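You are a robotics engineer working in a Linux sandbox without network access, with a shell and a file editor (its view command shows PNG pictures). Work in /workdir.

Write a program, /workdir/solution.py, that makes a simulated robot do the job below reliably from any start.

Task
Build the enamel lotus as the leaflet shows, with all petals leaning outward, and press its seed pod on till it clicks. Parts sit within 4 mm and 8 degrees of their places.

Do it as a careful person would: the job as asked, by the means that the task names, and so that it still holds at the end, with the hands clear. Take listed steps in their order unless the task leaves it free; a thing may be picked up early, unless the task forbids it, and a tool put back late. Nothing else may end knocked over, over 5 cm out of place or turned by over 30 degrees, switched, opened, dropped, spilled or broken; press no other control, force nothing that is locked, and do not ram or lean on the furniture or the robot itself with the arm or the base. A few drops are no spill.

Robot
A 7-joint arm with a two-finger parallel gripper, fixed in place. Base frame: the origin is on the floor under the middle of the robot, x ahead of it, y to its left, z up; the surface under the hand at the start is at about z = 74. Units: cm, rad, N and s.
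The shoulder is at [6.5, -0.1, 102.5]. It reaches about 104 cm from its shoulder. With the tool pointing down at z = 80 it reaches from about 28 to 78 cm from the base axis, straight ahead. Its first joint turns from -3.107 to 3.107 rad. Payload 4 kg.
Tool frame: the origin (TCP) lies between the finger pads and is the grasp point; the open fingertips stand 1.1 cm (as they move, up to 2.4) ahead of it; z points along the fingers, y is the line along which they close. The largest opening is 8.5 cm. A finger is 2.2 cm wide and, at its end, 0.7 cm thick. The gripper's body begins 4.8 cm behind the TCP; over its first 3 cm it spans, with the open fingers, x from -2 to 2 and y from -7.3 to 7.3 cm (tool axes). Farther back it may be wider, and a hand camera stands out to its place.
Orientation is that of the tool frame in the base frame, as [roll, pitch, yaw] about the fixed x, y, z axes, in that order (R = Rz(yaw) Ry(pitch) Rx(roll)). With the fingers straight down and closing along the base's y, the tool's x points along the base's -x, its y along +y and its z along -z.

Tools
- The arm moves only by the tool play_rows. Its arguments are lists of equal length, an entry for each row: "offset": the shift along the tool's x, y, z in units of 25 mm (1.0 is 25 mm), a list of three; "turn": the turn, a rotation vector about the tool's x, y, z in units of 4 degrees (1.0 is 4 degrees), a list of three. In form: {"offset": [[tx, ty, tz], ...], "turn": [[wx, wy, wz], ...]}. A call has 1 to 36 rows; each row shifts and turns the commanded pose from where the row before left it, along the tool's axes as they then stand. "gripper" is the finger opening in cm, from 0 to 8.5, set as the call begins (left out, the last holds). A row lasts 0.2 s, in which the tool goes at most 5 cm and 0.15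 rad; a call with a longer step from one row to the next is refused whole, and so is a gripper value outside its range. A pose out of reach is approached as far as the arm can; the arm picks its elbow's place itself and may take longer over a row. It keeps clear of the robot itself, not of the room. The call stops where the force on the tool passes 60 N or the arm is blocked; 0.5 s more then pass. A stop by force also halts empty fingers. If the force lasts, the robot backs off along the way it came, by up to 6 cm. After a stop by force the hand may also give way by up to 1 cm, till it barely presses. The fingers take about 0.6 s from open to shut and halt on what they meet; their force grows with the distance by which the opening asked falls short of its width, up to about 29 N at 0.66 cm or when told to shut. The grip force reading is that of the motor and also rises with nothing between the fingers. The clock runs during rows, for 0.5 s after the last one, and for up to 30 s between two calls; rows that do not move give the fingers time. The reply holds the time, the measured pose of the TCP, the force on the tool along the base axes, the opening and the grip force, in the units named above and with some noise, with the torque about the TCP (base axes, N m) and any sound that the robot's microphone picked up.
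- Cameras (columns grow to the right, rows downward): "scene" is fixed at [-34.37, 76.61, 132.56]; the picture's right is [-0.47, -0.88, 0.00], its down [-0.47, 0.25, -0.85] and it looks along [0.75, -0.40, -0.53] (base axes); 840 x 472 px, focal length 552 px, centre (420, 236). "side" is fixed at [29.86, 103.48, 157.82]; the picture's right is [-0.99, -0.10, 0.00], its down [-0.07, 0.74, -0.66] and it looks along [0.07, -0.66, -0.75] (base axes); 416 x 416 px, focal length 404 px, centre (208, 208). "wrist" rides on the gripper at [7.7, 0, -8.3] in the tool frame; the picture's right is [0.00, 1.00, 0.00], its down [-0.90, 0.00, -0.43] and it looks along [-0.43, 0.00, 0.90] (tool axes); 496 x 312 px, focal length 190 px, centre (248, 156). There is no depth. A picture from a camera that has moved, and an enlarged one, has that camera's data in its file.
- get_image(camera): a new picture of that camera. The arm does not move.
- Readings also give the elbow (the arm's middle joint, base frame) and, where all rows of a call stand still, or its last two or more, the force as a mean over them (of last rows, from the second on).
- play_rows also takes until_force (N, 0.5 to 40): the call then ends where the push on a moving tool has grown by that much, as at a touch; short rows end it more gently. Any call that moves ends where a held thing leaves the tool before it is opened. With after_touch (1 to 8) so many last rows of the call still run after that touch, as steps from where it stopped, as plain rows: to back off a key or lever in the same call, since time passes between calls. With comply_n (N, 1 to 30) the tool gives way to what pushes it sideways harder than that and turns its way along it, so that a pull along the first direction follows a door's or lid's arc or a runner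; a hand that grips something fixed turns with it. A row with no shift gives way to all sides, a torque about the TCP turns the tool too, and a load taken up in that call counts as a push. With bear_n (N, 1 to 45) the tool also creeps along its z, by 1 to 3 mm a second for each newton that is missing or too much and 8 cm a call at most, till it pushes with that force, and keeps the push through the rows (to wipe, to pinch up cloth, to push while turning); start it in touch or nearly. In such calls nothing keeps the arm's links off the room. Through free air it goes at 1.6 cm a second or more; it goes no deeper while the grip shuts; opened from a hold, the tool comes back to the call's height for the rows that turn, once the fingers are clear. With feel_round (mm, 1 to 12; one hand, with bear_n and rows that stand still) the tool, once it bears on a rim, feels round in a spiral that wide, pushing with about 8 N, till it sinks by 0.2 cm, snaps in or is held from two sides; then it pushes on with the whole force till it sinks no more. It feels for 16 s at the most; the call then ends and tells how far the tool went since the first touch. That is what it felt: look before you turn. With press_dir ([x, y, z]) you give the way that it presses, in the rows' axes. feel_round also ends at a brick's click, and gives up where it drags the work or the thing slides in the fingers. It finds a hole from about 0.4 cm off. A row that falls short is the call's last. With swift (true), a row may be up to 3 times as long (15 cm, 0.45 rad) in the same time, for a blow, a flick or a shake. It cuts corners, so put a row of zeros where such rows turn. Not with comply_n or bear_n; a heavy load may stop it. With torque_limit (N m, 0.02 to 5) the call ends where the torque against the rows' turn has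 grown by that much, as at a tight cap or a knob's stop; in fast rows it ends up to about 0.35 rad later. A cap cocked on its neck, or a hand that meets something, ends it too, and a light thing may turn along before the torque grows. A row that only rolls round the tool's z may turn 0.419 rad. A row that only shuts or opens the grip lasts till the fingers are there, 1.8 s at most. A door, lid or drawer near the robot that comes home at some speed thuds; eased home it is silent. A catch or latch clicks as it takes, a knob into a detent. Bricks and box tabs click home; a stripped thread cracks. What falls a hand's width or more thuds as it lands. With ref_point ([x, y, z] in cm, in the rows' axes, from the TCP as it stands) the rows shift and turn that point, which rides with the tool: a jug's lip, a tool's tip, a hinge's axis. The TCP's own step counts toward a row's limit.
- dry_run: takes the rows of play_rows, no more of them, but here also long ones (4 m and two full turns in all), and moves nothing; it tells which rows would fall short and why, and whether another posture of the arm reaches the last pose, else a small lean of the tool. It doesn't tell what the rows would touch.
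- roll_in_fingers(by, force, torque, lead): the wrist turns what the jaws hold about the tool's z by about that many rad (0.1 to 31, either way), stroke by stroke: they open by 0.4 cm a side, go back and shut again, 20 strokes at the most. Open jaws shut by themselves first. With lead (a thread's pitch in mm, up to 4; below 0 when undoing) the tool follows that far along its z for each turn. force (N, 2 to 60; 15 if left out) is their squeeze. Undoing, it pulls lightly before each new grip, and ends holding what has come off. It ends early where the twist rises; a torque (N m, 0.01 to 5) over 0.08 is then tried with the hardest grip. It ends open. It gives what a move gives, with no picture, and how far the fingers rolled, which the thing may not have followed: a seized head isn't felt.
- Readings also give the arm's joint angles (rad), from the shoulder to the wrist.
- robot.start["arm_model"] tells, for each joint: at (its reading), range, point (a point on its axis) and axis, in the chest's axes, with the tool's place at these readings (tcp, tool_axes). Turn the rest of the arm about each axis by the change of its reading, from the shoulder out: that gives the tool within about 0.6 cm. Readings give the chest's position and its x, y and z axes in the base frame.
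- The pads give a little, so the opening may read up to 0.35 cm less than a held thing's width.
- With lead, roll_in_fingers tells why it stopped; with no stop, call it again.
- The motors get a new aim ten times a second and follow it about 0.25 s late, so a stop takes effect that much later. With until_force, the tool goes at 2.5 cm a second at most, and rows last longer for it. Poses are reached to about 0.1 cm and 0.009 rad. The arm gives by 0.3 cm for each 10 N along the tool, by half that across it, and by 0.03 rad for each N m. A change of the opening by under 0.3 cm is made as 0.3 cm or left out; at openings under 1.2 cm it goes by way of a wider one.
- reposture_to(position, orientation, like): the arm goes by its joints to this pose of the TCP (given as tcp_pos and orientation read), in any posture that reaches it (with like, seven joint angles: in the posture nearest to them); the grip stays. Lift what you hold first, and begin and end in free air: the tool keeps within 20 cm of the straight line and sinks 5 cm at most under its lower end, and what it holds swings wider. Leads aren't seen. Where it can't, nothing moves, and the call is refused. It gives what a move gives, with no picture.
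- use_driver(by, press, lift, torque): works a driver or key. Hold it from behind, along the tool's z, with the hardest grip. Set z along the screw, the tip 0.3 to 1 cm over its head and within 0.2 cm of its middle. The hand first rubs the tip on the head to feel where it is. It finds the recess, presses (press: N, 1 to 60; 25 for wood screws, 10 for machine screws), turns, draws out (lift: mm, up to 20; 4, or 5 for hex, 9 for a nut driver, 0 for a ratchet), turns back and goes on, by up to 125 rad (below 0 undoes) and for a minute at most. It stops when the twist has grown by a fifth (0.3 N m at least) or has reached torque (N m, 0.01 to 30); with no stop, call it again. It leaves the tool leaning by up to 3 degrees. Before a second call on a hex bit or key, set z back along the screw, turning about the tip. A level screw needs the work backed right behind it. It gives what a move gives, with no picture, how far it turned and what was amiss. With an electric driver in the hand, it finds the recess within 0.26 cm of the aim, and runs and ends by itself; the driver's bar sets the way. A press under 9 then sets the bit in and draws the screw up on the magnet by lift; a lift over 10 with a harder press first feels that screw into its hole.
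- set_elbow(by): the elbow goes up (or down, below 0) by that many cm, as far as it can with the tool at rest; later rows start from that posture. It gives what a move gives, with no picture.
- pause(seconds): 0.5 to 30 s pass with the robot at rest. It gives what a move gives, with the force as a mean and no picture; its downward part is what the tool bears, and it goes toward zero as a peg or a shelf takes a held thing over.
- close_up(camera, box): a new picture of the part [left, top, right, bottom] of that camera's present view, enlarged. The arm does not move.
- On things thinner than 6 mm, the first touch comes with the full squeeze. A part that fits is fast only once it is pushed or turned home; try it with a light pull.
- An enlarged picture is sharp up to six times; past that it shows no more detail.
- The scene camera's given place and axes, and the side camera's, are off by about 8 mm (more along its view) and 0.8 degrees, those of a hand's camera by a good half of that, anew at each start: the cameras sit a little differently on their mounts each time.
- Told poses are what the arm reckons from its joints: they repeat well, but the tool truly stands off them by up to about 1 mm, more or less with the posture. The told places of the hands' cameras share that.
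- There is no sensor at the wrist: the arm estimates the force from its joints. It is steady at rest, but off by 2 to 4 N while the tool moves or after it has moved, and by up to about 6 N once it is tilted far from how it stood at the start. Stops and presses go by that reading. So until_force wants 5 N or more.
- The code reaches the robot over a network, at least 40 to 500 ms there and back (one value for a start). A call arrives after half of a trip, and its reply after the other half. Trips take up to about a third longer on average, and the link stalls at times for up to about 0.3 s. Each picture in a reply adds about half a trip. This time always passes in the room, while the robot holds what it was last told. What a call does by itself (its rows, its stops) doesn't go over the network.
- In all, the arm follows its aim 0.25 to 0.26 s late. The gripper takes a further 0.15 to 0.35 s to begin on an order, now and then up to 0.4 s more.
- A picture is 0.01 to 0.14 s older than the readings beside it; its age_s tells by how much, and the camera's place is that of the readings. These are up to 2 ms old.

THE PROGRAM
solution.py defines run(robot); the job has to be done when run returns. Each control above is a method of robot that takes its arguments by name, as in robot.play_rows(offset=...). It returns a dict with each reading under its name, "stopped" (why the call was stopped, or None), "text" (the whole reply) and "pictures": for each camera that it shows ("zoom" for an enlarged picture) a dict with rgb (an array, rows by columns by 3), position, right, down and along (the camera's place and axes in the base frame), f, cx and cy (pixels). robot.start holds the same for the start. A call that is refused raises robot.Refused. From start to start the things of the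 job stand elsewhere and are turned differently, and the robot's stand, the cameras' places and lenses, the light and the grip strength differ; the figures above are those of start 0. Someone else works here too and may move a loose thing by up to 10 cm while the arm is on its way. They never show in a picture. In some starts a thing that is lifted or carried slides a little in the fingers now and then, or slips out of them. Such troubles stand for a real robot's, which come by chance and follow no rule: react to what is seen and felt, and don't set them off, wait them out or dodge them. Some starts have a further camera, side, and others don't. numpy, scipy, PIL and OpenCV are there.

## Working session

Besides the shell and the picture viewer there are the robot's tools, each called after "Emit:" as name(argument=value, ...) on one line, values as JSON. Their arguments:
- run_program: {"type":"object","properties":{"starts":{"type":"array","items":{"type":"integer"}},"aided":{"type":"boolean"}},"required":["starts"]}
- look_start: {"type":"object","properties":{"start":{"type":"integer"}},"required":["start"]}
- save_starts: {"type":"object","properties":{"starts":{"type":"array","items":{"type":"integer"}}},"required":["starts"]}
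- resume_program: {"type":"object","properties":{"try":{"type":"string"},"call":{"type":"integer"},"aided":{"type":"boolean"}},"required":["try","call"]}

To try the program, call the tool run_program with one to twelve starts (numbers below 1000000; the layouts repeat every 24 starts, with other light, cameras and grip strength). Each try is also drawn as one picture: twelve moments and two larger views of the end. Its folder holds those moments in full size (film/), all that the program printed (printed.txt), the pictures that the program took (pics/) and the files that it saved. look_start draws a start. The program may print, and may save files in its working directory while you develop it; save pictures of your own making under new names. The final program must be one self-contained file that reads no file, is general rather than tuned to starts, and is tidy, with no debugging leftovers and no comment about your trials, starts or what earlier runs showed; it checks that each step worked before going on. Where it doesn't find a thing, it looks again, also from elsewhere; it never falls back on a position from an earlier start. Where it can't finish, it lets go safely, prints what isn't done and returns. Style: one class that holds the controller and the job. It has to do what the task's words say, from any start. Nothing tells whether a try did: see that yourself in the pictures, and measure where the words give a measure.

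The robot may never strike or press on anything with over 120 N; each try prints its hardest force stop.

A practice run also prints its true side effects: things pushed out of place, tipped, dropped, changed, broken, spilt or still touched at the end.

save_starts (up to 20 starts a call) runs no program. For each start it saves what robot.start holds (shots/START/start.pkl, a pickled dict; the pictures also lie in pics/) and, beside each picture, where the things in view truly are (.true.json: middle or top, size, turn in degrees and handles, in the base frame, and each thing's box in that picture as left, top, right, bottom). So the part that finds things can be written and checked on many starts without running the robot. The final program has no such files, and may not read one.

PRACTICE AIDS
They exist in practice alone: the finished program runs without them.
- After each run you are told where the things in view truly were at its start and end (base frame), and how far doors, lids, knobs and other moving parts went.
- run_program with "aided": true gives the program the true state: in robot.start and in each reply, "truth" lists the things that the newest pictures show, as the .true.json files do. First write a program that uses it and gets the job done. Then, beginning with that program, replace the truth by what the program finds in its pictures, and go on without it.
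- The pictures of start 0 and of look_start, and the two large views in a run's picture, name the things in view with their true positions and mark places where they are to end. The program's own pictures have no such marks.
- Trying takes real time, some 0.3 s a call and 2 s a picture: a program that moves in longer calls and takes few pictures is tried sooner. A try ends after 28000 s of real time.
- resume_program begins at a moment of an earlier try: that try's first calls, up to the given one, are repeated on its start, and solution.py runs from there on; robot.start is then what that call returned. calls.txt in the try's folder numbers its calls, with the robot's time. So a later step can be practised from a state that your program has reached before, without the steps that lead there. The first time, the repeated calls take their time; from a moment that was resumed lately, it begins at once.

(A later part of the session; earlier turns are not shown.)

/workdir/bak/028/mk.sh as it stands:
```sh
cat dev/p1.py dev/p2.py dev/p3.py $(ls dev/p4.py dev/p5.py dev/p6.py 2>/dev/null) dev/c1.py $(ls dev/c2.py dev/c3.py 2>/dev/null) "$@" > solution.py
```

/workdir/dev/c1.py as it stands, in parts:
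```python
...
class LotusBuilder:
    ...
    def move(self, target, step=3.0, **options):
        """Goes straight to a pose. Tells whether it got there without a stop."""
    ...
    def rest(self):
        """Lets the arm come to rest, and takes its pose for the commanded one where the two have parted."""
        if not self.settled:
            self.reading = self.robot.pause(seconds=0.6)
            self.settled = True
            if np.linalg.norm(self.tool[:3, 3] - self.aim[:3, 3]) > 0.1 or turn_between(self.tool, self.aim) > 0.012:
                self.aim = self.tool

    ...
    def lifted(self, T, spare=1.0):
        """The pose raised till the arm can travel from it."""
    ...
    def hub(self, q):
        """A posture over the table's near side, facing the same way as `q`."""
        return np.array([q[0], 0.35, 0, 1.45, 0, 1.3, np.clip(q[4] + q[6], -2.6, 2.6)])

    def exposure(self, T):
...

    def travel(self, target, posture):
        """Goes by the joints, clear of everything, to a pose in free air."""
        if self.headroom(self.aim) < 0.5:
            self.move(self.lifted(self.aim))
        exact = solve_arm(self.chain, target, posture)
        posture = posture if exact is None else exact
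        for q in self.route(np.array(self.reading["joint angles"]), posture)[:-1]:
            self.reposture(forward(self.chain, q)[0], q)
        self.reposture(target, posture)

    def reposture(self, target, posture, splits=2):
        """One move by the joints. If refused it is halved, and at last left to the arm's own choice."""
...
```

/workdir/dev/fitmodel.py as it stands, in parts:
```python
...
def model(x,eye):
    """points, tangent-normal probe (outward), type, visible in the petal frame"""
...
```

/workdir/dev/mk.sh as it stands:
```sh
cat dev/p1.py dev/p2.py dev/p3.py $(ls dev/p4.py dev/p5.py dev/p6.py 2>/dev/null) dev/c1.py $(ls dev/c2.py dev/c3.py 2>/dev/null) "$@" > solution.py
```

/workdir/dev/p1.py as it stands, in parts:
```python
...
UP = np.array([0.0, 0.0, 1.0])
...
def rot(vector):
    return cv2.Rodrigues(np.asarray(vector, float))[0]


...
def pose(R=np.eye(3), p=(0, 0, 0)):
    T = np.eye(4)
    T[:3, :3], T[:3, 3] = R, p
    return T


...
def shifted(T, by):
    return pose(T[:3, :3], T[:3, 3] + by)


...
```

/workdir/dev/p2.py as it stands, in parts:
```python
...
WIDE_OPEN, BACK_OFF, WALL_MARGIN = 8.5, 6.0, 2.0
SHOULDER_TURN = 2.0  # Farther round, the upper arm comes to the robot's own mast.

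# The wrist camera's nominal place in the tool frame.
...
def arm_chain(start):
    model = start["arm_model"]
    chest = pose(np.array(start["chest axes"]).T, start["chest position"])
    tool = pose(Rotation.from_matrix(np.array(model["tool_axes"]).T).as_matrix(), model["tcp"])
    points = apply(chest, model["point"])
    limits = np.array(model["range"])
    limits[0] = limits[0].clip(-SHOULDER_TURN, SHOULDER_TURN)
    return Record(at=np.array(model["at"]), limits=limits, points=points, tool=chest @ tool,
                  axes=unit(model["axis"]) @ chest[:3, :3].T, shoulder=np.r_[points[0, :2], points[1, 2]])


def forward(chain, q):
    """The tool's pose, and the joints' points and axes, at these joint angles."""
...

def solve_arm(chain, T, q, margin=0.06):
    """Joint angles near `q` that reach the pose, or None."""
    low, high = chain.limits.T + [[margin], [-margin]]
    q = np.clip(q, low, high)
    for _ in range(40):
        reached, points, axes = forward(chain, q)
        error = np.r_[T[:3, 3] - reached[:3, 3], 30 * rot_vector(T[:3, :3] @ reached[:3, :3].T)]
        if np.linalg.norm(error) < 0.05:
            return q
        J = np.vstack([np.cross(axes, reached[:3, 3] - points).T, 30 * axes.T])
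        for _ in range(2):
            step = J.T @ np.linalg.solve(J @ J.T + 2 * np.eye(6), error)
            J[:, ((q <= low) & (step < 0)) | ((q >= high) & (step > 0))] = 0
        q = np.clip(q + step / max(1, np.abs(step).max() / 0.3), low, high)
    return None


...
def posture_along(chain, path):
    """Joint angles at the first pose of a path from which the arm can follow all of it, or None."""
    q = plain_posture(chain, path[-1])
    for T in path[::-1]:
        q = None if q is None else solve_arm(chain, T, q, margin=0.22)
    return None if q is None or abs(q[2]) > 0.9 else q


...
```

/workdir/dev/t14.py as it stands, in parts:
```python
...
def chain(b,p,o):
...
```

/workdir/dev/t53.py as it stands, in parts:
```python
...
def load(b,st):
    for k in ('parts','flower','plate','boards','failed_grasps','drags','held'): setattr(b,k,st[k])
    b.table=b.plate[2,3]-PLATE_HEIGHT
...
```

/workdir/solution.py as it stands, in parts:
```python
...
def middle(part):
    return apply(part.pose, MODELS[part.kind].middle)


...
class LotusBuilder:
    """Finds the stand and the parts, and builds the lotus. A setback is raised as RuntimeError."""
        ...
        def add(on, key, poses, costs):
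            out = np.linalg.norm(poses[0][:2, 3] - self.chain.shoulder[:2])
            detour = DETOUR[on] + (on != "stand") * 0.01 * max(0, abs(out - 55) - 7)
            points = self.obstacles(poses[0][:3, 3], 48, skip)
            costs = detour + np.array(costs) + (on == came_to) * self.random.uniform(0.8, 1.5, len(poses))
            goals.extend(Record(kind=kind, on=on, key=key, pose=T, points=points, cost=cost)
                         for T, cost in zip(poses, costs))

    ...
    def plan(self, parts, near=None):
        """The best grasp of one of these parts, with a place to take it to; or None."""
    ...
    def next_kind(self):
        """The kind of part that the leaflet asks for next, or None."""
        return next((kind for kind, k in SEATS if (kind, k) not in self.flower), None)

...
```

```bash
cd /workdir && cat dev/ed.py; cat dev/off.py | head -40; python3 - <<'E'
import re
p=open('dev/p2.py').read()
p=p.replace("SHOULDER_TURN = 2.0  # Farther round, the upper arm comes to the robot's own mast.\n","")
p=p.replace("""    limits = np.array(model["range"])
    limits[0] = limits[0].clip(-SHOULDER_TURN, SHOULDER_TURN)
    return Record(at=np.array(model["at"]), limits=limits, points=points, tool=chest @ tool,
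""","""    return Record(at=np.array(model["at"]), limits=np.array(model["range"]), points=points, tool=chest @ tool,
""")
p=p.replace('''def solve_arm(chain, T, q, margin=0.06):
    """Joint angles near `q` that reach the pose, or None."""
    low, high = chain.limits.T + [[margin], [-margin]]
    q = np.clip(q, low, high)
    for _ in range(40):
        reached, points, axes = forward(chain, q)
''','''def leftmost_turn(lean):
    """How far the first joint may turn, at this lean of the upper arm, with the arm clear of the robot's mast."""
    return min(1.15 + 0.7 * lean, 1.75)


def solve_arm(chain, T, q, margin=0.06):
    """Joint angles near `q` that reach the pose, or None."""
    low, high = chain.limits.T + [[margin], [-margin]]
    for _ in range(40):
        high[0] = leftmost_turn(q[1])
        q = np.clip(q, low, high)
        reached, points, axes = forward(chain, q)
''')
p=p.replace("        q = np.clip(q + step / max(1, np.abs(step).max() / 0.3), low, high)\n","        q = q + step / max(1, np.abs(step).max() / 0.3)\n")
open('dev/p2.py','w').write(p)
c=open('dev/c1.py').read()
a="        return np.array([q[0], 0.35, 0, 1.45, 0, 1.3, np.clip(q[4] + q[6], -2.6, 2.6)])\n"
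assert a in c
c=c.replace(a,"        return np.array([min(q[0], leftmost_turn(0.35)), 0.35, 0, 1.45, 0, 1.3, np.clip(q[4] + q[6], -2.6, 2.6)])\n")
a="""            self.move(self.lifted(self.aim))
        exact = solve_arm(self.chain, target, posture)
"""
assert a in c
c=c.replace(a,"""            self.move(self.lifted(self.aim))
        self.leave_mast()
        exact = solve_arm(self.chain, target, posture)
""")
a='''    def travel(self, target, posture):'''
c=c.replace(a,'''    def leave_mast(self):
        """Where the elbow has drifted toward the mast, swings it away with the hand at rest."""
        here = np.array(self.reading["joint angles"])
        if here[0] > leftmost_turn(here[1]) + 0.05 and (swung := solve_arm(self.chain, self.aim, here)) is not None:
            self.reposture(self.aim, swung)

'''+a)
open('dev/c1.py','w').write(c)
E
sh dev/mk.sh && cp solution.py dev/new.py && cp bak/038/solution.py solution.py && diff solution.py dev/new.py
```

```text
def sub(f,a,b,n=1):
    f='/workdir/dev/'+f+'.py'; s=open(f).read(); assert s.count(a)>=1,(f,a); assert n is None or s.count(a)==n,(f,a,s.count(a)); open(f,'w').write(s.replace(a,b))
def between(f,a,z,b):
    """replace from the start of a up to (not including) z"""
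    f='/workdir/dev/'+f+'.py'; s=open(f).read(); i=s.index(a); j=s.index(z,i+1); open(f,'w').write(s[:i]+b+s[j:])
import subprocess,os,glob,json,re,sys
exec(''.join(open(f'dev/{n}.py').read() for n in ('p1','p2','p3','p4','p5','p6','c1','c2','c3','dbg') if os.path.exists(f'dev/{n}.py')))
def load(run):
    return pickle.load(open(run+'/log.pkl','rb'))
def as_view(v,mount=None,gain=None):
    mount=v['mount'] if mount is None else mount; gain=v['gain'] if gain is None else gain
    o=float(np.clip(round(v['grip'],1),0,8.5))
    return Record(rgb=(v['rgb']*gain).astype('f4'),f=v['f'],centre=v['centre'],told=v['told'],camera=v['told']@mount,tool=v.get('tool',v['told']@inverse(WRIST_CAMERA)),hand=hand_boxes(o,o))
def truths(n):
    th={}
    for f in glob.glob(f'shots/{n%24}/pics/*.true.json'):
        for t in json.load(open(f))['things']: th[(t['name'],tuple(t['centre']))]=t
    return list(th.values())
def num(run): return int(run.rstrip('/').split('start')[-1])
def draw(view,pts,col=(0,255,255),k=1,im=None):
    if im is None: im=cv2.resize(view.rgb.clip(0,255).astype('u1')[...,::-1].copy(),None,fx=k,fy=k,interpolation=cv2.INTER_CUBIC)
    if len(pts):
        for u in project(view,np.asarray(pts))[in_frame(view,np.asarray(pts))]: cv2.circle(im,tuple(((u+.5)*k*4-2).astype(int)),3,col,-1,cv2.LINE_AA,2)
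    return im
def sheet(ims,cols,name='v/a.png'):
    ims=list(ims)
    while len(ims)%cols: ims.append(ims[0]*0)
    cv2.imwrite(name,np.vstack([np.hstack(ims[k:k+cols]) for k in range(0,len(ims),cols)]))
class Fake:
    Refused=type('Refused',(Exception,),{})
def builder(L,vi):
    """builder in the last logged state at or before view vi"""
    r=Fake(); r.start=L['start']; b=LotusBuilder(r); b.mount,b.top,b.leaflet=L['mount'],L['top'],L['leaflet']
    st=[s for s in L['states'] if s['v']<=vi][-1]
    for k in ('parts','flower','plate','boards','failed_grasps','drags','held'): setattr(b,k,pickle.loads(pickle.dumps(st[k])))
    b.table=b.plate[2,3]-PLATE_HEIGHT
    return b
def edges_image(view,T,outline,others=(),k=2,reach=.1):
    e=find_edges(view,T,outline,reach,others)
    if e is None: return draw(view,[],k=k)
    ok=e.found&(np.abs(e.miss/e.scale)<max(.04,.9/e.scale))
    return draw(view,e.world[ok],(255,255,0),k,draw(view,e.world[~ok],(0,0,255),k))
199d198
< SHOULDER_TURN = 2.0  # Farther round, the upper arm comes to the robot's own mast.
281,283c280
<     limits = np.array(model["range"])
<     limits[0] = limits[0].clip(-SHOULDER_TURN, SHOULDER_TURN)
<     return Record(at=np.array(model["at"]), limits=limits, points=points, tool=chest @ tool,
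---
>     return Record(at=np.array(model["at"]), limits=np.array(model["range"]), points=points, tool=chest @ tool,
297a295,299
> def leftmost_turn(lean):
>     """How far the first joint may turn, at this lean of the upper arm, with the arm clear of the robot's mast."""
>     return min(1.15 + 0.7 * lean, 1.75)
> 
> 
301d302
<     q = np.clip(q, low, high)
302a304,305
>         high[0] = leftmost_turn(q[1])
>         q = np.clip(q, low, high)
311c314
<         q = np.clip(q + step / max(1, np.abs(step).max() / 0.3), low, high)
---
>         q = q + step / max(1, np.abs(step).max() / 0.3)
1267c1270
<         return np.array([q[0], 0.35, 0, 1.45, 0, 1.3, np.clip(q[4] + q[6], -2.6, 2.6)])
---
>         return np.array([min(q[0], leftmost_turn(0.35)), 0.35, 0, 1.45, 0, 1.3, np.clip(q[4] + q[6], -2.6, 2.6)])
1311a1315,1320
>     def leave_mast(self):
>         """Where the elbow has drifted toward the mast, swings it away with the hand at rest."""
>         here = np.array(self.reading["joint angles"])
>         if here[0] > leftmost_turn(here[1]) + 0.05 and (swung := solve_arm(self.chain, self.aim, here)) is not None:
>             self.reposture(self.aim, swung)
> 
1315a1325
>         self.leave_mast()
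```

```bash
cd /workdir && cat > dev/t60.py <<'E'
import importlib.util,pickle,glob,sys,time,numpy as np,warnings
warnings.filterwarnings('ignore')
def mod(n,p):
    s=importlib.util.spec_from_file_location(n,p); m=importlib.util.module_from_spec(s); s.loader.exec_module(m); return m
old,new=mod('o','bak/038/solution.py'),mod('n','dev/new.py')
np.set_printoptions(precision=2,suppress=True,linewidth=200)
class U(pickle.Unpickler):
    def find_class(self,m,n): return new.Record if n in('Record','SimpleNamespace') else super().find_class(m,n)
class Fake: Refused=type('R',(Exception,),{})
def builder(M,L,st):
    r=Fake(); r.start=L['start']; b=M.LotusBuilder(r); b.mount,b.top,b.leaflet=L['mount'],L['top'],L['leaflet']
    for k in ('parts','flower','plate','boards','failed_grasps','drags','held'): setattr(b,k,pickle.loads(pickle.dumps(st[k])))
    b.table=b.plate[2,3]-M.PLATE_HEIGHT; return b
if __name__=='__main__':
  runs=sorted(glob.glob('runs/029_*/log.pkl')+glob.glob('runs/028_*/log.pkl')+glob.glob('runs/03*/log.pkl')+glob.glob('runs/027_*/log.pkl'))[int(sys.argv[1])::2]
  seen=set(); n=0; t0=time.time()
  for f in runs:
    L=U(open(f,'rb')).load()
    for st in L['states']:
        if st['name']!='fetch': continue
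        for i,p in enumerate(st['parts']):
            c=new.middle(p); az=np.arctan2(c[1],c[0]-6); key=(int(f.split('start')[1].split('/')[0])%24,tuple((c/2).round()))
            bo=builder(old,L,st)
            if az<1.38 or key in seen or p.kind!=bo.next_kind(): continue
            seen.add(key); bn=builder(new,L,st)
            for b in (bo,bn):
                for q in b.parts: q.came_to=getattr(q,'came_to',None)
            a,b=bo.plan([bo.parts[i]]),bn.plan([bn.parts[i]]); n+=1
            d=lambda p: 'None' if p is None else '%s w%.2f e%.2f q%s'%(p.goal.on,p.worth,p.ease,p.posture[:3])
            if (a is None)!=(b is None) or (a and abs(a.worth-b.worth)>.03): print(f[5:-8],p.kind,c,'az%.2f'%az,'|',d(a),'|',d(b),flush=True)
    if time.time()-t0>500: break
  print('n',n,f)
E
python3 dev/t60.py 0 > v/t0.txt 2>&1 & python3 dev/t60.py 1 > v/t1.txt 2>&1; wait; cat v/t0.txt v/t1.txt; awk 'length>120' dev/new.py
```

```text
028_start63 large [ 5.4  58.16 74.99] az1.58 | stand w0.20 e0.38 q[1.76 0.89 0.38] | stand w0.12 e0.30 q[ 1.39  0.98 -0.71]
n 40 runs/037_start121/log.pkl
027_start22 large [ 6.26 58.65 74.92] az1.57 | stand w0.17 e0.26 q[1.78 0.65 0.33] | stand w0.07 e0.20 q[ 1.46  0.8  -0.42]
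029_start78 large [12.07 50.66 75.53] az1.45 | stand w0.54 e0.60 q[1.56 0.37 0.11] | stand w0.29 e0.35 q[ 1.41  0.4  -0.28]
037_start111 large [ 5.45 58.15 74.88] az1.58 | stand w0.18 e0.31 q[1.74 0.76 0.28] | stand w0.09 e0.27 q[ 1.39  1.04 -0.8 ]
n 49 runs/037_start111/log.pkl
```

```bash
cd /workdir && cat > dev/exp_mast.py <<'E'

class Spy:
    def __init__(self, r): self.r = r; self.start = r.start; self.Refused = r.Refused
    def __getattr__(self, n):
        def g(**k):
            try: r = getattr(self.r, n)(**k)
            except self.Refused as e: print(n, 'REFUSED', e); raise
            print(n, np.array(k.get('like', [])), '->', r['joint angles'], r['tcp_pos'], r['stopped'], r['time_s']); return r
        return g
def run(robot):
    np.set_printoptions(precision=2, suppress=True, linewidth=200)
    b = LotusBuilder(Spy(robot))
    here = np.array(robot.start['joint angles']); sw = solve_arm(b.chain, b.aim, here)
    print(here, sw, max(np.linalg.norm(forward(b.chain, q)[0][:3, 3] - b.aim[:3, 3]) for q in np.linspace(here, sw, 9)))
    for spin in (0.9, -2.2):
        T = pose(rot([0, 0, spin]) @ rot([0, np.pi, 0]), [9.8, 60.8, 92])
        q = posture_along(b.chain, [T, shifted(T, -6 * UP)])
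        b.travel(T, q)
        b.move(shifted(T, -4 * UP)); b.move(T)
E
sh dev/mk.sh dev/exp_mast.py
```

```text
(no output)
```

Emit:
resume_program(try="runs/039_start130", call=497)

```text
start 130: the program ran to its end; ended at 961 s after 8 calls; force stops 0; side effects: none; picture: runs/047_start130/film.png
truly, at the start (base frame, cm): lotus stand middle [37.6, 41.4, 78.5], turned 156.0 degrees; large petal middle [0.7, 63.3, 75.5], turned -127.0 degrees; large petal middle [18.9, 80.4, 74.5], turned -62.0 degrees; large petal middle [30.7, 64.7, 74.7], turned -42.0 degrees; large petal middle [7.4, 57.8, 75.5], turned -125.0 degrees; large petal middle [22.8, 67.7, 75.2], turned -67.0 degrees; small petal middle [67.9, 35.4, 75.2], turned -116.0 degrees; small petal middle [44.5, 23.2, 75.4], turned -144.0 degrees; small petal middle [66.6, 14.9, 75.3], turned 72.0 degrees; small petal middle [57.0, 26.7, 76.1], turned 99.0 degrees; small petal middle [61.8, 39.4, 75.3], turned 72.0 degrees; seed pod middle [80.1, 10.0, 75.5], turned -64.0 degrees; small petal board middle [60.8, 25.1, 75.2], turned -40.0 degrees; large petal board middle [14.6, 66.4, 75.2], turned -40.0 degrees
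truly, at the end (base frame, cm): lotus stand middle [37.6, 41.4, 78.5], turned 156.0 degrees; large petal middle [40.4, 47.9, 83.7], turned 66.0 degrees; large petal middle [31.4, 37.8, 83.7], turned -150.0 degrees; large petal middle [44.7, 40.7, 83.7], turned -6.0 degrees; large petal middle [39.1, 34.4, 83.7], turned -78.0 degrees; large petal middle [32.2, 46.1, 83.7], turned 138.0 degrees; small petal middle [67.9, 35.4, 75.2], turned -116.0 degrees; small petal middle [9.8, 60.8, 79.1], turned 50.0 degrees; small petal middle [41.0, 43.4, 84.4], turned 30.0 degrees; small petal middle [57.0, 26.7, 76.1], turned 99.0 degrees; small petal middle [33.7, 41.8, 84.4], turned 174.0 degrees; seed pod middle [80.1, 10.0, 75.5], turned -64.0 degrees; large petal board middle [14.5, 66.4, 75.2], turned -40.0 degrees
[ 1.87  0.94 -0.34  2.04 -1.28 -1.42  0.3 ] [ 1.75  0.99 -0.53  2.03 -1.23 -1.56  0.35] 0.11427687465200376
reposture_to [ 1.75  0.99 -0.53  2.03 -1.23 -1.56  0.35] -> [1.773, 0.979, -0.49, 2.03, -1.237, -1.532, 0.337] [4.81, 55.25, 87.3] None 932.6
reposture_to [1.39 0.35 0.   1.45 0.   1.3  0.82] -> [1.395, 0.351, -0.002, 1.447, 0.002, 1.306, 0.813] [13.97, 45.65, 103.98] None 941.6
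reposture_to [ 1.51  0.81  0.    1.03 -0.    1.3   2.54] -> [1.475, 0.817, -0.068, 1.026, 0.049, 1.299, 2.505] [9.83, 60.8, 92.0] None 947.3
play_rows [] -> [1.471, 0.85, -0.077, 1.091, 0.059, 1.201, 2.496] [9.79, 60.8, 88.05] None 948.4
play_rows [] -> [1.48, 0.815, -0.054, 1.028, 0.04, 1.297, 2.51] [9.84, 60.77, 92.0] None 949.4
reposture_to [ 1.51  0.81  0.    1.03 -0.    1.3  -0.56] -> [1.504, 0.817, -0.002, 1.023, 0.0, 1.304, -0.56] [9.83, 60.77, 92.0] None 959.1
play_rows [] -> [1.503, 0.85, -0.005, 1.089, 0.002, 1.206, -0.562] [9.83, 60.77, 87.97] None 960.1
play_rows [] -> [1.501, 0.815, -0.007, 1.025, 0.003, 1.304, -0.562] [9.84, 60.74, 92.03] None 961.2
```

```bash
cd /workdir && sh dev/mk.sh && cmp solution.py dev/new.py && python3 -m py_compile solution.py && mkdir -p bak/048 && cp solution.py dev/p?.py dev/c?.py bak/048/ && echo built
```

```text
built
```

Emit:
run_program(starts=[153,154,155,156,157,158,159,160,161,162,163,164])

```text
start 153: the program ran to its end; ended at 1970 s after 905 calls; force stops 0; side effects: none; picture: runs/048_start153/film.png
truly, at the start (base frame, cm): lotus stand middle [49.2, 34.3, 78.5], turned -158.0 degrees; large petal middle [12.0, 55.9, 74.4], turned -49.0 degrees; large petal middle [21.3, 42.4, 74.4], turned -163.0 degrees; large petal middle [32.9, 71.9, 74.7], turned 35.0 degrees; large petal middle [14.6, 69.2, 74.9], turned 11.0 degrees; large petal middle [33.3, 61.4, 75.2], turned 19.0 degrees; small petal middle [70.4, 28.8, 75.4], turned -58.0 degrees; small petal middle [59.2, 8.7, 75.8], turned 59.0 degrees; small petal middle [63.1, 9.8, 77.1], turned 166.0 degrees; small petal middle [59.0, 25.3, 74.9], turned 75.0 degrees; small petal middle [53.3, 14.6, 75.8], turned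 57.0 degrees; seed pod middle [81.9, 17.4, 76.4], turned -151.0 degrees; large petal board middle [24.9, 60.5, 75.2], turned -57.0 degrees
truly, at the end (base frame, cm): lotus stand middle [49.2, 34.3, 78.5], turned -158.0 degrees; large petal middle [47.5, 27.3, 83.7], turned -104.0 degrees; large petal middle [46.5, 40.9, 83.7], turned 112.0 degrees; large petal middle [42.1, 33.8, 83.7], turned -176.0 degrees; large petal middle [54.7, 38.9, 83.7], turned 40.0 degrees; large petal middle [55.2, 30.5, 83.7], turned -32.0 degrees; small petal middle [53.1, 34.6, 84.4], turned 4.0 degrees; small petal middle [50.7, 30.6, 84.4], turned -68.0 degrees; small petal middle [50.1, 38.1, 84.4], turned 76.0 degrees; small petal middle [45.9, 36.4, 84.4], turned 148.0 degrees; small petal middle [46.2, 31.8, 84.4], turned -140.0 degrees; seed pod middle [49.2, 34.3, 84.1], turned -140.0 degrees; small petal board middle [68.2, 15.9, 75.2], turned -45.0 degrees; lotus leaflet middle [72.1, 51.6, 87.3], turned -50.0 degrees
Setback: the part seems to have turned in the fingers.
The lotus is built and its pod has clicked.

start 154: the program ran to its end; ended at 1998 s after 965 calls; force stops 0; side effects: none; picture: runs/048_start154/film.png
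truly, at the start (base frame, cm): lotus stand middle [37.6, 41.4, 78.5], turned 156.0 degrees; large petal middle [0.7, 63.3, 75.5], turned -127.0 degrees; large petal middle [18.9, 80.4, 74.5], turned -62.0 degrees; large petal middle [30.7, 64.7, 74.7], turned -42.0 degrees; large petal middle [7.4, 57.8, 75.5], turned -125.0 degrees; large petal middle [22.8, 67.7, 75.2], turned -67.0 degrees; small petal middle [67.9, 35.4, 75.2], turned -116.0 degrees; small petal middle [44.5, 23.2, 75.4], turned -144.0 degrees; small petal middle [66.6, 14.9, 75.3], turned 72.0 degrees; small petal middle [57.0, 26.7, 76.1], turned 99.0 degrees; small petal middle [61.8, 39.4, 75.3], turned 72.0 degrees; seed pod middle [80.1, 10.0, 75.5], turned -64.0 degrees; small petal board middle [60.8, 25.1, 75.2], turned -40.0 degrees
truly, at the end (base frame, cm): lotus stand middle [37.6, 41.4, 78.5], turned 156.0 degrees; large petal middle [39.1, 34.4, 83.7], turned -78.0 degrees; large petal middle [31.4, 37.8, 83.7], turned -150.0 degrees; large petal middle [44.7, 40.7, 83.7], turned -6.0 degrees; large petal middle [32.3, 46.2, 83.7], turned 138.0 degrees; large petal middle [40.5, 47.9, 83.7], turned 66.0 degrees; small petal middle [40.5, 38.8, 84.4], turned -42.0 degrees; small petal middle [36.0, 37.8, 84.4], turned -114.0 degrees; small petal middle [36.7, 45.2, 84.4], turned 102.0 degrees; small petal middle [41.0, 43.4, 84.4], turned 30.0 degrees; small petal middle [33.7, 41.8, 84.4], turned 174.0 degrees; seed pod middle [37.6, 41.4, 84.1], turned -125.0 degrees; small petal board middle [60.8, 25.1, 75.2], turned -40.0 degrees
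Setback: the held thing left the tool.
Setback: the held thing left the tool.
The lotus is built and its pod has clicked.

start 155: the program ran to its end; ended at 1676 s after 863 calls; force stops 0; side effects: none; picture: runs/048_start155/film.png
truly, at the start (base frame, cm): lotus stand middle [41.9, 43.5, 78.5], turned -104.0 degrees; large petal middle [8.4, 68.0, 75.2], turned -58.0 degrees; large petal middle [20.7, 74.9, 75.2], turned -47.0 degrees; large petal middle [21.0, 44.2, 74.3], turned -138.0 degrees; large petal middle [24.6, 59.6, 75.2], turned -123.0 degrees; large petal middle [32.1, 67.5, 75.0], turned -108.0 degrees; small petal middle [63.1, 34.0, 75.3], turned -77.0 degrees; small petal middle [57.8, 6.7, 74.5], turned 145.0 degrees; small petal middle [67.8, 14.1, 75.4], turned 146.0 degrees; small petal middle [73.3, 8.7, 74.7], turned 180.0 degrees; small petal middle [69.0, 29.7, 75.4], turned 179.0 degrees; seed pod middle [73.7, 24.2, 76.4], turned 166.0 degrees
truly, at the end (base frame, cm): lotus stand middle [41.9, 43.6, 78.5], turned -104.0 degrees; large petal middle [38.1, 37.5, 83.7], turned -122.0 degrees; large petal middle [46.5, 38.1, 83.7], turned -50.0 degrees; large petal middle [48.6, 46.2, 83.7], turned 22.0 degrees; large petal middle [41.5, 50.7, 83.7], turned 94.0 degrees; large petal middle [35.0, 45.3, 83.7], turned 166.0 degrees; small petal middle [38.3, 42.1, 84.4], turned -158.0 degrees; small petal middle [42.2, 39.6, 84.4], turned -86.0 degrees; small petal middle [44.0, 46.9, 84.4], turned 58.0 degrees; small petal middle [45.7, 42.6, 84.4], turned -14.0 degrees; small petal middle [39.4, 46.6, 84.4], turned 130.0 degrees; seed pod middle [41.9, 43.6, 84.1], turned 141.0 degrees; lotus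 leaflet middle [63.4, 58.4, 87.3], turned -49.0 degrees; small petal board middle [65.2, 19.6, 75.2], turned -45.0 degrees
The lotus is built and its pod has clicked.

start 156: the program ran to its end; ended at 1923 s after 957 calls; force stops 0; side effects: none; picture: runs/048_start156/film.png
truly, at the start (base frame, cm): lotus stand middle [46.8, 32.4, 78.5], turned 21.0 degrees; large petal middle [16.3, 56.7, 75.5], turned 178.0 degrees; large petal middle [24.4, 70.6, 75.0], turned -142.0 degrees; large petal middle [34.4, 66.4, 74.9], turned 54.0 degrees; large petal middle [11.5, 68.7, 74.6], turned 25.0 degrees; large petal middle [30.3, 53.8, 75.2], turned -36.0 degrees; small petal middle [56.4, 16.7, 79.1], turned 43.0 degrees; small petal middle [70.1, 20.5, 75.4], turned -44.0 degrees; small petal middle [67.6, 13.0, 75.5], turned -7.0 degrees; small petal middle [64.6, 29.6, 75.2], turned -80.0 degrees; small petal middle [74.6, 23.9, 75.4], turned 4.0 degrees; seed pod middle [74.9, 10.1, 76.4], turned 120.0 degrees; small petal board middle [67.7, 15.4, 75.2], turned -47.0 degrees
truly, at the end (base frame, cm): lotus stand middle [46.8, 32.4, 78.5], turned 21.0 degrees; large petal middle [49.4, 25.7, 83.7], turned -69.0 degrees; large petal middle [40.8, 36.2, 83.7], turned 147.0 degrees; large petal middle [53.9, 32.8, 83.7], turned 3.0 degrees; large petal middle [41.2, 27.8, 83.7], turned -141.0 degrees; large petal middle [48.5, 39.3, 83.7], turned 75.0 degrees; small petal middle [42.9, 32.1, 84.4], turned -177.0 degrees; small petal middle [45.3, 36.0, 84.4], turned 111.0 degrees; small petal middle [50.1, 30.2, 84.4], turned -33.0 degrees; small petal middle [49.8, 34.9, 84.4], turned 39.0 degrees; small petal middle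 [45.8, 28.6, 84.4], turned -105.0 degrees; seed pod middle [46.8, 32.4, 84.1], turned 139.0 degrees; small petal board middle [67.7, 15.4, 75.2], turned -47.0 degrees
The lotus is built and its pod has clicked.

start 157: the program ran to its end; ended at 1972 s after 934 calls; force stops 0; side effects: none; picture: runs/048_start157/film.png
truly, at the start (base frame, cm): lotus stand middle [39.6, 41.1, 78.5], turned -104.0 degrees; large petal middle [6.6, 61.3, 75.1], turned -46.0 degrees; large petal middle [24.2, 53.8, 75.2], turned -32.0 degrees; large petal middle [20.7, 70.7, 75.3], turned 165.0 degrees; large petal middle [33.4, 57.3, 75.1], turned -68.0 degrees; large petal middle [28.4, 75.4, 74.4], turned -85.0 degrees; small petal middle [65.5, 33.4, 75.3], turned -47.0 degrees; small petal middle [74.1, 23.6, 75.4], turned 2.0 degrees; small petal middle [65.4, 0.5, 74.5], turned -52.0 degrees; small petal middle [48.7, 20.3, 75.3], turned 94.0 degrees; small petal middle [78.5, 19.5, 75.3], turned -176.0 degrees; seed pod middle [68.7, 13.3, 76.4], turned 147.0 degrees; small petal board middle [64.6, 20.0, 75.2], turned -45.0 degrees
truly, at the end (base frame, cm): lotus stand middle [38.8, 40.6, 78.5], turned -93.0 degrees; large petal middle [31.7, 40.9, 83.7], turned 177.0 degrees; large petal middle [44.8, 44.5, 83.7], turned 33.0 degrees; large petal middle [36.3, 33.9, 83.7], turned -111.0 degrees; large petal middle [36.9, 47.5, 83.7], turned 105.0 degrees; large petal middle [44.4, 36.2, 83.7], turned -39.0 degrees; small petal middle [39.8, 36.8, 84.4], turned -75.0 degrees; small petal middle [35.6, 38.4, 84.4], turned -147.0 degrees; small petal middle [40.2, 44.3, 84.4], turned 69.0 degrees; small petal middle [35.7, 43.0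, 84.4], turned 141.0 degrees; small petal middle [42.7, 40.4, 84.4], turned -3.0 degrees; seed pod middle [38.8, 40.6, 84.1], turned -102.0 degrees; small petal board middle [64.6, 20.0, 75.2], turned -45.0 degrees; lotus leaflet middle [56.8, 66.8, 87.3], turned -39.0 degrees
Setback: the part has left the fingers.
The lotus is built and its pod has clicked.

start 158: the program ran to its end; ended at 2040 s after 1059 calls; force stops 0; side effects: none; picture: runs/048_start158/film.png
truly, at the start (base frame, cm): lotus stand middle [44.9, 25.5, 78.5], turned -45.0 degrees; large petal middle [40.0, 58.0, 75.0], turned -125.0 degrees; large petal middle [10.0, 60.0, 74.7], turned 177.0 degrees; large petal middle [26.4, 38.4, 74.4], turned -6.0 degrees; large petal middle [15.8, 47.2, 74.3], turned -39.0 degrees; large petal middle [24.2, 66.5, 75.2], turned -46.0 degrees; small petal middle [69.4, 27.8, 75.0], turned -84.0 degrees; small petal middle [69.7, -2.9, 75.2], turned 4.0 degrees; small petal middle [84.1, 13.7, 75.3], turned -163.0 degrees; small petal middle [75.8, 21.7, 75.4], turned -37.0 degrees; small petal middle [57.5, 6.5, 74.5], turned -61.0 degrees; seed pod middle [71.4, -10.9, 75.5], turned -133.0 degrees; large petal board middle [27.2, 56.9, 75.2], turned -45.0 degrees
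truly, at the end (base frame, cm): lotus stand middle [44.9, 25.5, 78.5], turned -45.0 degrees; large petal middle [51.9, 26.5, 83.7], turned 9.0 degrees; large petal middle [46.0, 32.5, 83.7], turned 81.0 degrees; large petal middle [48.1, 19.1, 83.7], turned -63.0 degrees; large petal middle [38.5, 28.7, 83.7], turned 153.0 degrees; large petal middle [39.8, 20.4, 83.7], turned -135.0 degrees; small petal middle [43.1, 28.9, 84.4], turned 117.0 degrees; small petal middle [48.4, 23.6, 84.4], turned -27.0 degrees; small petal middle [44.3, 21.6, 84.4], turned -99.0 degrees; small petal middle [47.6, 28.2, 84.4], turned 45.0 degrees; small petal middle [41.0, 24.8, 84.4], turned -171.0 degrees; seed pod middle [44.9, 25.5, 84.1], turned -96.0 degrees; small petal board middle [71.7, 12.4, 75.2], turned -45.0 degrees
Setback: the fingers did not close on the large petal.
The lotus is built and its pod has clicked.

start 159: the program ran to its end; ended at 1521 s after 700 calls; force stops 0; side effects: none; picture: runs/048_start159/film.png
truly, at the start (base frame, cm): lotus stand middle [29.8, 38.3, 78.5], turned 151.0 degrees; large petal middle [5.3, 58.9, 74.7], turned -76.0 degrees; large petal middle [16.9, 59.7, 76.1], turned -135.0 degrees; large petal middle [16.4, 51.2, 76.2], turned 56.0 degrees; large petal middle [34.8, 63.5, 75.0], turned 117.0 degrees; large petal middle [19.1, 79.4, 75.0], turned -112.0 degrees; small petal middle [60.9, 6.5, 75.8], turned 48.0 degrees; small petal middle [79.1, 19.1, 75.3], turned 141.0 degrees; small petal middle [61.7, 34.2, 75.3], turned -143.0 degrees; small petal middle [68.4, 30.9, 75.4], turned 56.0 degrees; small petal middle [50.0, 15.1, 74.8], turned -5.0 degrees; seed pod middle [66.5,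 24.5, 76.4], turned 114.0 degrees
truly, at the end (base frame, cm): lotus stand middle [29.8, 38.3, 78.5], turned 151.0 degrees; large petal middle [30.7, 31.2, 83.7], turned -83.0 degrees; large petal middle [33.2, 44.6, 83.7], turned 61.0 degrees; large petal middle [23.4, 35.3, 83.7], turned -155.0 degrees; large petal middle [36.8, 37.0, 83.7], turned -11.0 degrees; large petal middle [24.9, 43.5, 83.7], turned 133.0 degrees; small petal middle [27.9, 34.9, 84.4], turned -119.0 degrees; small petal middle [29.3, 42.2, 84.4], turned 97.0 degrees; small petal middle [32.5, 35.5, 84.4], turned -47.0 degrees; small petal middle [26.0, 39.1, 84.4], turned 169.0 degrees; small petal middle [33.4, 40.0, 84.4], turned 25.0 degrees; seed pod middle [29.8, 38.3, 84.1], turned -119.0 degrees; small petal board middle [63.0, 20.5, 75.2], turned -46.0 degrees
The lotus is built and its pod has clicked.

start 160: the program ran to its end; ended at 2080 s after 1044 calls; force stops 0; side effects: none; picture: runs/048_start160/film.png
truly, at the start (base frame, cm): lotus stand middle [37.2, 35.6, 78.5], turned -50.0 degrees; large petal middle [13.7, 58.2, 76.6], turned -82.0 degrees; large petal middle [23.4, 55.1, 75.2], turned 165.0 degrees; large petal middle [33.2, 61.5, 75.2], turned -55.0 degrees; large petal middle [27.5, 74.6, 74.7], turned -27.0 degrees; large petal middle [17.3, 47.8, 74.7], turned -72.0 degrees; small petal middle [71.5, 30.5, 74.6], turned 172.0 degrees; small petal middle [48.9, 19.3, 75.8], turned -35.0 degrees; small petal middle [68.2, 14.8, 75.4], turned -170.0 degrees; small petal middle [61.7, 3.5, 75.1], turned 18.0 degrees; small petal middle [63.7, 25.0, 76.1], turned 41.0 degrees; seed pod middle [75.9, 20.4, 76.4], turned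 -67.0 degrees; large petal board middle [21.4, 62.2, 75.2], turned -41.0 degrees
truly, at the end (base frame, cm): lotus stand middle [37.2, 35.6, 78.5], turned -50.0 degrees; large petal middle [44.3, 36.1, 83.7], turned 4.0 degrees; large petal middle [39.8, 29.0, 83.7], turned -68.0 degrees; large petal middle [31.1, 39.4, 83.7], turned 148.0 degrees; large petal middle [31.7, 31.1, 83.7], turned -140.0 degrees; large petal middle [38.9, 42.5, 83.7], turned 76.0 degrees; small petal middle [33.2, 35.4, 84.4], turned -176.0 degrees; small petal middle [40.2, 38.1, 84.4], turned 40.0 degrees; small petal middle [36.2, 31.8, 84.4], turned -104.0 degrees; small petal middle [35.7, 39.3, 84.4], turned 112.0 degrees; small petal middle [40.5, 33.5, 84.4], turned -32.0 degrees; seed pod middle [37.2, 35.6, 84.1], turned -101.0 degrees; small petal board middle [64.4, 18.7, 75.2], turned -41.0 degrees
Setback: the held thing left the tool.
The lotus is built and its pod has clicked.

start 161: the program ran to its end; ended at 1797 s after 875 calls; force stops 0; side effects: none; picture: runs/048_start161/film.png
truly, at the start (base frame, cm): lotus stand middle [53.7, 8.2, 78.5], turned 45.0 degrees; large petal middle [49.1, 55.2, 75.2], turned -107.0 degrees; large petal middle [44.0, 31.9, 74.4], turned 26.0 degrees; large petal middle [60.6, 33.9, 75.0], turned -91.0 degrees; large petal middle [61.2, 54.8, 75.2], turned -161.0 degrees; large petal middle [58.9, 48.3, 75.6], turned 123.0 degrees; small petal middle [64.8, -6.1, 75.3], turned 161.0 degrees; small petal middle [63.5, -17.3, 75.4], turned -53.0 degrees; small petal middle [54.5, -33.0, 74.5], turned -168.0 degrees; small petal middle [64.9, -27.8, 75.3], turned 31.0 degrees; small petal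 middle [51.3, -30.3, 74.6], turned 143.0 degrees; seed pod middle [40.2, -26.7, 75.8], turned 132.0 degrees; lotus leaflet middle [86.2, 14.3, 87.3], turned -87.0 degrees; small petal board middle [54.5, -17.0, 75.2], turned -90.0 degrees; large petal board middle [54.5, 46.0, 75.2], turned -90.0 degrees
truly, at the end (base frame, cm): lotus stand middle [53.8, 8.2, 78.5], turned 45.0 degrees; large petal middle [58.8, 3.2, 83.7], turned -45.0 degrees; large petal middle [50.6, 1.8, 83.7], turned -117.0 degrees; large petal middle [52.6, 15.3, 83.7], turned 99.0 degrees; large petal middle [46.7, 9.3, 83.7], turned 171.0 degrees; large petal middle [60.1, 11.5, 83.7], turned 27.0 degrees; small petal middle [51.0, 11.0, 84.4], turned 135.0 degrees; small petal middle [55.5, 11.7, 84.4], turned 63.0 degrees; small petal middle [50.3, 6.4, 84.4], turned -153.0 degrees; small petal middle [54.4, 4.3, 84.4], turned -81.0 degrees; small petal middle [57.6, 7.6, 84.4], turned -9.0 degrees; seed pod middle [53.8, 8.2, 84.1], turned -144.0 degrees; small petal board middle [54.5, -17.0, 75.2], turned -90.0 degrees; lotus leaflet middle [86.2, 14.3, 87.3], turned -87.0 degrees
Setback: stopped in row 4: the held thing left the tool.
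The lotus is built and its pod has clicked.

start 162: the program ran to its end; ended at 2074 s after 977 calls; force stops 0; side effects: none; picture: runs/048_start162/film.png
truly, at the start (base frame, cm): lotus stand middle [32.4, 27.1, 78.5], turned 0.0 degrees; large petal middle [33.0, 60.8, 74.4], turned 132.0 degrees; large petal middle [5.5, 60.1, 76.0], turned 73.0 degrees; large petal middle [13.4, 47.3, 76.4], turned 62.0 degrees; large petal middle [11.9, 64.5, 76.6], turned 44.0 degrees; large petal middle [20.6, 60.8, 75.3], turned -119.0 degrees; small petal middle [49.9, 16.8, 79.1], turned 45.0 degrees; small petal middle [62.9, -1.5, 74.6], turned 69.0 degrees; small petal middle [67.2, 21.1, 75.4], turned 14.0 degrees; small petal middle [44.5, 18.3, 74.6], turned 18.0 degrees; small petal middle [53.9, 6.2, 76.0], turned 53.0 degrees; seed pod middle [67.8, 14.4, 76.4], turned 38.0 degrees; small petal board middle [61.2, 15.9, 75.2], turned -45.0 degrees
truly, at the end (base frame, cm): lotus stand middle [32.4, 27.1, 78.5], turned 0.0 degrees; large petal middle [32.4, 20.0, 83.7], turned -90.0 degrees; large petal middle [39.2, 24.9, 83.7], turned -18.0 degrees; large petal middle [28.2, 32.9, 83.7], turned 126.0 degrees; large petal middle [25.6, 24.9, 83.7], turned -162.0 degrees; large petal middle [36.5, 32.9, 83.7], turned 54.0 degrees; small petal middle [32.4, 31.0, 84.4], turned 90.0 degrees; small petal middle [34.7, 23.9, 84.4], turned -54.0 degrees; small petal middle [36.1, 28.3, 84.4], turned 18.0 degrees; small petal middle [28.6, 28.3, 84.4], turned 162.0 degrees; small petal middle [30.1, 23.9, 84.4], turned -126.0 degrees; seed pod middle [32.4, 27.1, 84.1], turned 48.0 degrees; small petal board middle [61.2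, 15.9, 75.2], turned -45.0 degrees
Setback: the fingers did not close on the large petal.
Setback: the held thing left the tool.
Setback: stopped in row 6: the held thing left the tool.
The lotus is built and its pod has clicked.

start 163: the program ran to its end; ended at 2169 s after 1045 calls; force stops 0; side effects: none; picture: runs/048_start163/film.png
truly, at the start (base frame, cm): lotus stand middle [48.2, 19.2, 78.5], turned -45.0 degrees; large petal middle [19.7, 59.3, 75.0], turned 20.0 degrees; large petal middle [43.6, 49.6, 75.2], turned 55.0 degrees; large petal middle [36.4, 40.6, 74.7], turned -67.0 degrees; large petal middle [33.4, 64.4, 75.2], turned -29.0 degrees; large petal middle [36.1, 57.8, 75.2], turned 141.0 degrees; small petal middle [76.1, 15.6, 76.0], turned -67.0 degrees; small petal middle [74.3, 22.8, 75.4], turned -44.0 degrees; small petal middle [60.5, 7.3, 76.3], turned 57.0 degrees; small petal middle [76.1, 2.3, 76.1], turned 53.0 degrees; small petal middle [69.9, -5.0, 74.5], turned -56.0 degrees; seed pod middle [88.4, 7.9, 76.3], turned -15.0 degrees; large petal board middle [30.8, 53.4, 75.2], turned -45.0 degrees
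truly, at the end (base frame, cm): lotus stand middle [48.2, 19.2, 78.5], turned -45.0 degrees; large petal middle [41.8, 22.4, 83.7], turned 153.0 degrees; large petal middle [49.2, 26.3, 83.7], turned 81.0 degrees; large petal middle [55.2, 20.3, 83.7], turned 9.0 degrees; large petal middle [43.2, 14.1, 83.7], turned -135.0 degrees; large petal middle [51.4, 12.9, 83.7], turned -63.0 degrees; small petal middle [51.7, 17.4, 84.4], turned -27.0 degrees; small petal middle [44.3, 18.6, 84.4], turned -171.0 degrees; small petal middle [47.6, 15.3, 84.4], turned -99.0 degrees; small petal middle [51.0, 22.0, 84.4], turned 45.0 degrees; small petal middle [46.4, 22.7, 84.4], turned 117.0 degrees; seed pod middle [48.2, 19.2, 84.1], turned 70.0 degrees; small petal board middle [74.7, 10.5, 75.2], turned -37.0 degrees
Setback: the fingers did not close on the large petal.
Setback: the part seems to have turned in the fingers.
Setback: the fingers did not close on the seed pod.
The lotus is built and its pod has clicked.

start 164: the program ran to its end; ended at 2918 s after 1452 calls; force stops 0; side effects: none; picture: runs/048_start164/film.png
truly, at the start (base frame, cm): lotus stand middle [47.1, 29.8, 78.5], turned -82.0 degrees; large petal middle [10.7, 57.7, 75.6], turned -158.0 degrees; large petal middle [30.8, 53.9, 75.0], turned 123.0 degrees; large petal middle [20.7, 44.1, 74.5], turned -14.0 degrees; large petal middle [16.1, 71.8, 74.7], turned 168.0 degrees; large petal middle [36.6, 65.2, 74.9], turned -51.0 degrees; small petal middle [54.8, 18.3, 75.3], turned 15.0 degrees; small petal middle [73.6, 9.8, 75.3], turned 122.0 degrees; small petal middle [68.9, -2.8, 74.6], turned 12.0 degrees; small petal middle [78.6, 15.8, 75.3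], turned 145.0 degrees; small petal middle [57.9, 7.6, 75.8], turned 38.0 degrees; seed pod middle [68.5, 11.3, 76.4], turned 163.0 degrees; large petal board middle [23.7, 60.5, 75.2], turned -45.0 degrees
truly, at the end (base frame, cm): lotus stand middle [47.1, 29.8, 78.5], turned -82.0 degrees; large petal middle [52.2, 34.8, 83.7], turned 44.0 degrees; large petal middle [43.9, 36.2, 83.7], turned 116.0 degrees; large petal middle [53.4, 26.5, 83.7], turned -28.0 degrees; large petal middle [40.0, 28.8, 83.7], turned -172.0 degrees; large petal middle [45.9, 22.8, 83.7], turned -100.0 degrees; small petal middle [43.6, 31.7, 84.4], turned 152.0 degrees; small petal middle [44.3, 27.1, 84.4], turned -136.0 degrees; small petal middle [51.0, 30.4, 84.4], turned 8.0 degrees; small petal middle [48.8, 26.3, 84.4], turned -64.0 degrees; small petal middle [47.7, 33.7, 84.4], turned 80.0 degrees; seed pod middle [47.1, 29.8, 84.1], turned -136.0 degrees; small petal board middle [66.2, 15.5, 75.2], turned -37.0 degrees
Setback: stopped in row 6: the held thing left the tool.
Setback: the fingers did not close on the small petal.
Setback: stopped in row 2: the held thing left the tool.
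Setback: stopped in row 7: the held thing left the tool.
Setback: the held thing left the tool.
The lotus is built and its pod has clicked.
```

```bash
cd /workdir && cmp solution.py bak/048/solution.py && echo same && cat dev/mon.py && python3 - <<'E'
for r in ('048_start157',):
    C=[l.split() for l in open('runs/'+r+'/calls.txt')]
    o=''
    for c in C:
        n=int(c[0])
        if n%100==1: o+='\n%4d %6s '%(n,c[1])
        o+={'play_rows':'m','pause':'.','reposture_to':'R','close_up':'z','get_image':'W'}.get(c[3],'?')
    print(r,o)
E
grep -n -B12 -A6 "has left the fingers" solution.py
```

```text
same
# mon.py run cols picnums...
import sys,glob,cv2,numpy as np
run='runs/'+sys.argv[1]; cols=int(sys.argv[2]); ims=[]
for n in sys.argv[3:]:
    f=glob.glob(f'{run}/pics/{int(n):03d}_*.png')[0]
    im=cv2.resize(cv2.imread(f),(496,312)); cv2.putText(im,n,(4,14),0,.5,(0,255,255)); ims.append(im)
while len(ims)%cols: ims.append(ims[0]*0)
cv2.imwrite('v/a.png',np.vstack([np.hstack(ims[k:k+cols]) for k in range(0,len(ims),cols)]))
048_start157 
   1    8.3 R.WzR.zR.zR.zR.zR.zR.zR.zR.zR.WR.WR.WR.WR.zR.zR.zR.zR.zR.zmRRRm.zmmmmm.zRRR.zzRRm.zm.zmm.zm.zmmm.zmm
 101  238.7 RRm.zmmmmm.zRR.zzRm.zm.zmm.zm.zmmm.zmmRRm.zmmmmm.zRRR.zzRm.zm.zmm.zm.mmmRR.zR.zR.zR.zR.zR.zmRm.zmmmm
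 201  477.7 m.R.m.mmmmmmRR.zR.zmRR.zmmRRm.zmmmmm.zRRR.zzRm.zm.zmm.zm.zmmm.zmmRRm.zmmmmm.R.m.mmmmmmR.zR.zmRR.zmRm
 301  692.5 .zmmmmm.zRRRRRR.zzRm.zm.zmm.zm.zmmm.zmmRRm.zmmmmm.zRR.zzRm.zm.zmm.zm.zmmm.zmR.zR.zR.zmRm.zmmmmm.zRRR
 401  892.6 .zzRm.zm.zmm.zm.zmmm.zmmRRRm.zmmmmm.zRR.zzRm.zm.zmm.zm.zmmm.zmRRm.zmmmmm.zRRRR.zzRm.zm.zmm.zm.zmmm.z
 501 1072.1 mmRRm.zmmmmm.zRRR.zzRm.zm.zmm.zm.zmmm.zmRm.zmmmmm.RRRR.m.mmmmmmR.zR.zmRR.zmmRRm.zmmmmm.zRRRR.zzRm.zm
 601 1274.9 .zmm.zm.zmmm.zmmRRRm.zmmmmm.zRRR.zzRm.zm.zmm.zm.zmmm.zmRRm.zmmmmm.zRRR.zzRm.zm.zmm.zm.zmmm.zmmRRm.zm
 701 1468.5 mmmm.zRRR.zzRm.zm.zmm.zm.zmmm.zmRRm.zmmmmm.RRRRRR.m.mmmmmmRR.zR.zmRR.zmmRRm.zmmmmm.zRRRRRR.zzRm.zm.z
 801 1676.4 mm.zm.zmmm.zmmRRm.zmmmmm.zRR.zzRm.zm.zmm.zm.zmmm.zR.zR.zR.zmRm.zmmmmm.zRRRR.zm.zmmmmmmmRRm.zmmmmm.zR
 901 1902.0 RR.zzRm.zm.zmmmmmm.zmR.zR.zR.zm
1863-                            lambda point: self.from_stand(point) < 11 and point[2] > self.plate[2, 3])
1864-            self.centre_plate([*seated.values(), *self.parts])
1865-            self.flower |= {key for key in seats for part in self.parts if self.sits(part, key)}
1866-            self.parts = [part for part in self.parts if not any(self.sits(part, key) for key in seats)]
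1867-        self.sight_stand(views, self.other_points())
1868-        self.flower_in_doubt = False
1869-
1870-    # ------------------------------------------------------------ the part in the fingers
1871-
1872-    def feel_held(self):
1873-        self.rest()
1874-        if self.reading["grip_width"] < self.held.shut - 1.0:
1875:            raise RuntimeError("the part has left the fingers")
1876-
1877-    def look_at_held(self, also=None):
1878-        """A close view of the part in the fingers, with room for a place near it."""
1879-        self.feel_held()
1880-        centre = apply(self.tool @ self.held.grip, 0.8 * MODELS[self.held.kind].middle)
1881-        return self.look(centre if also is None else (3 * centre + also) / 4, 5.5)
```

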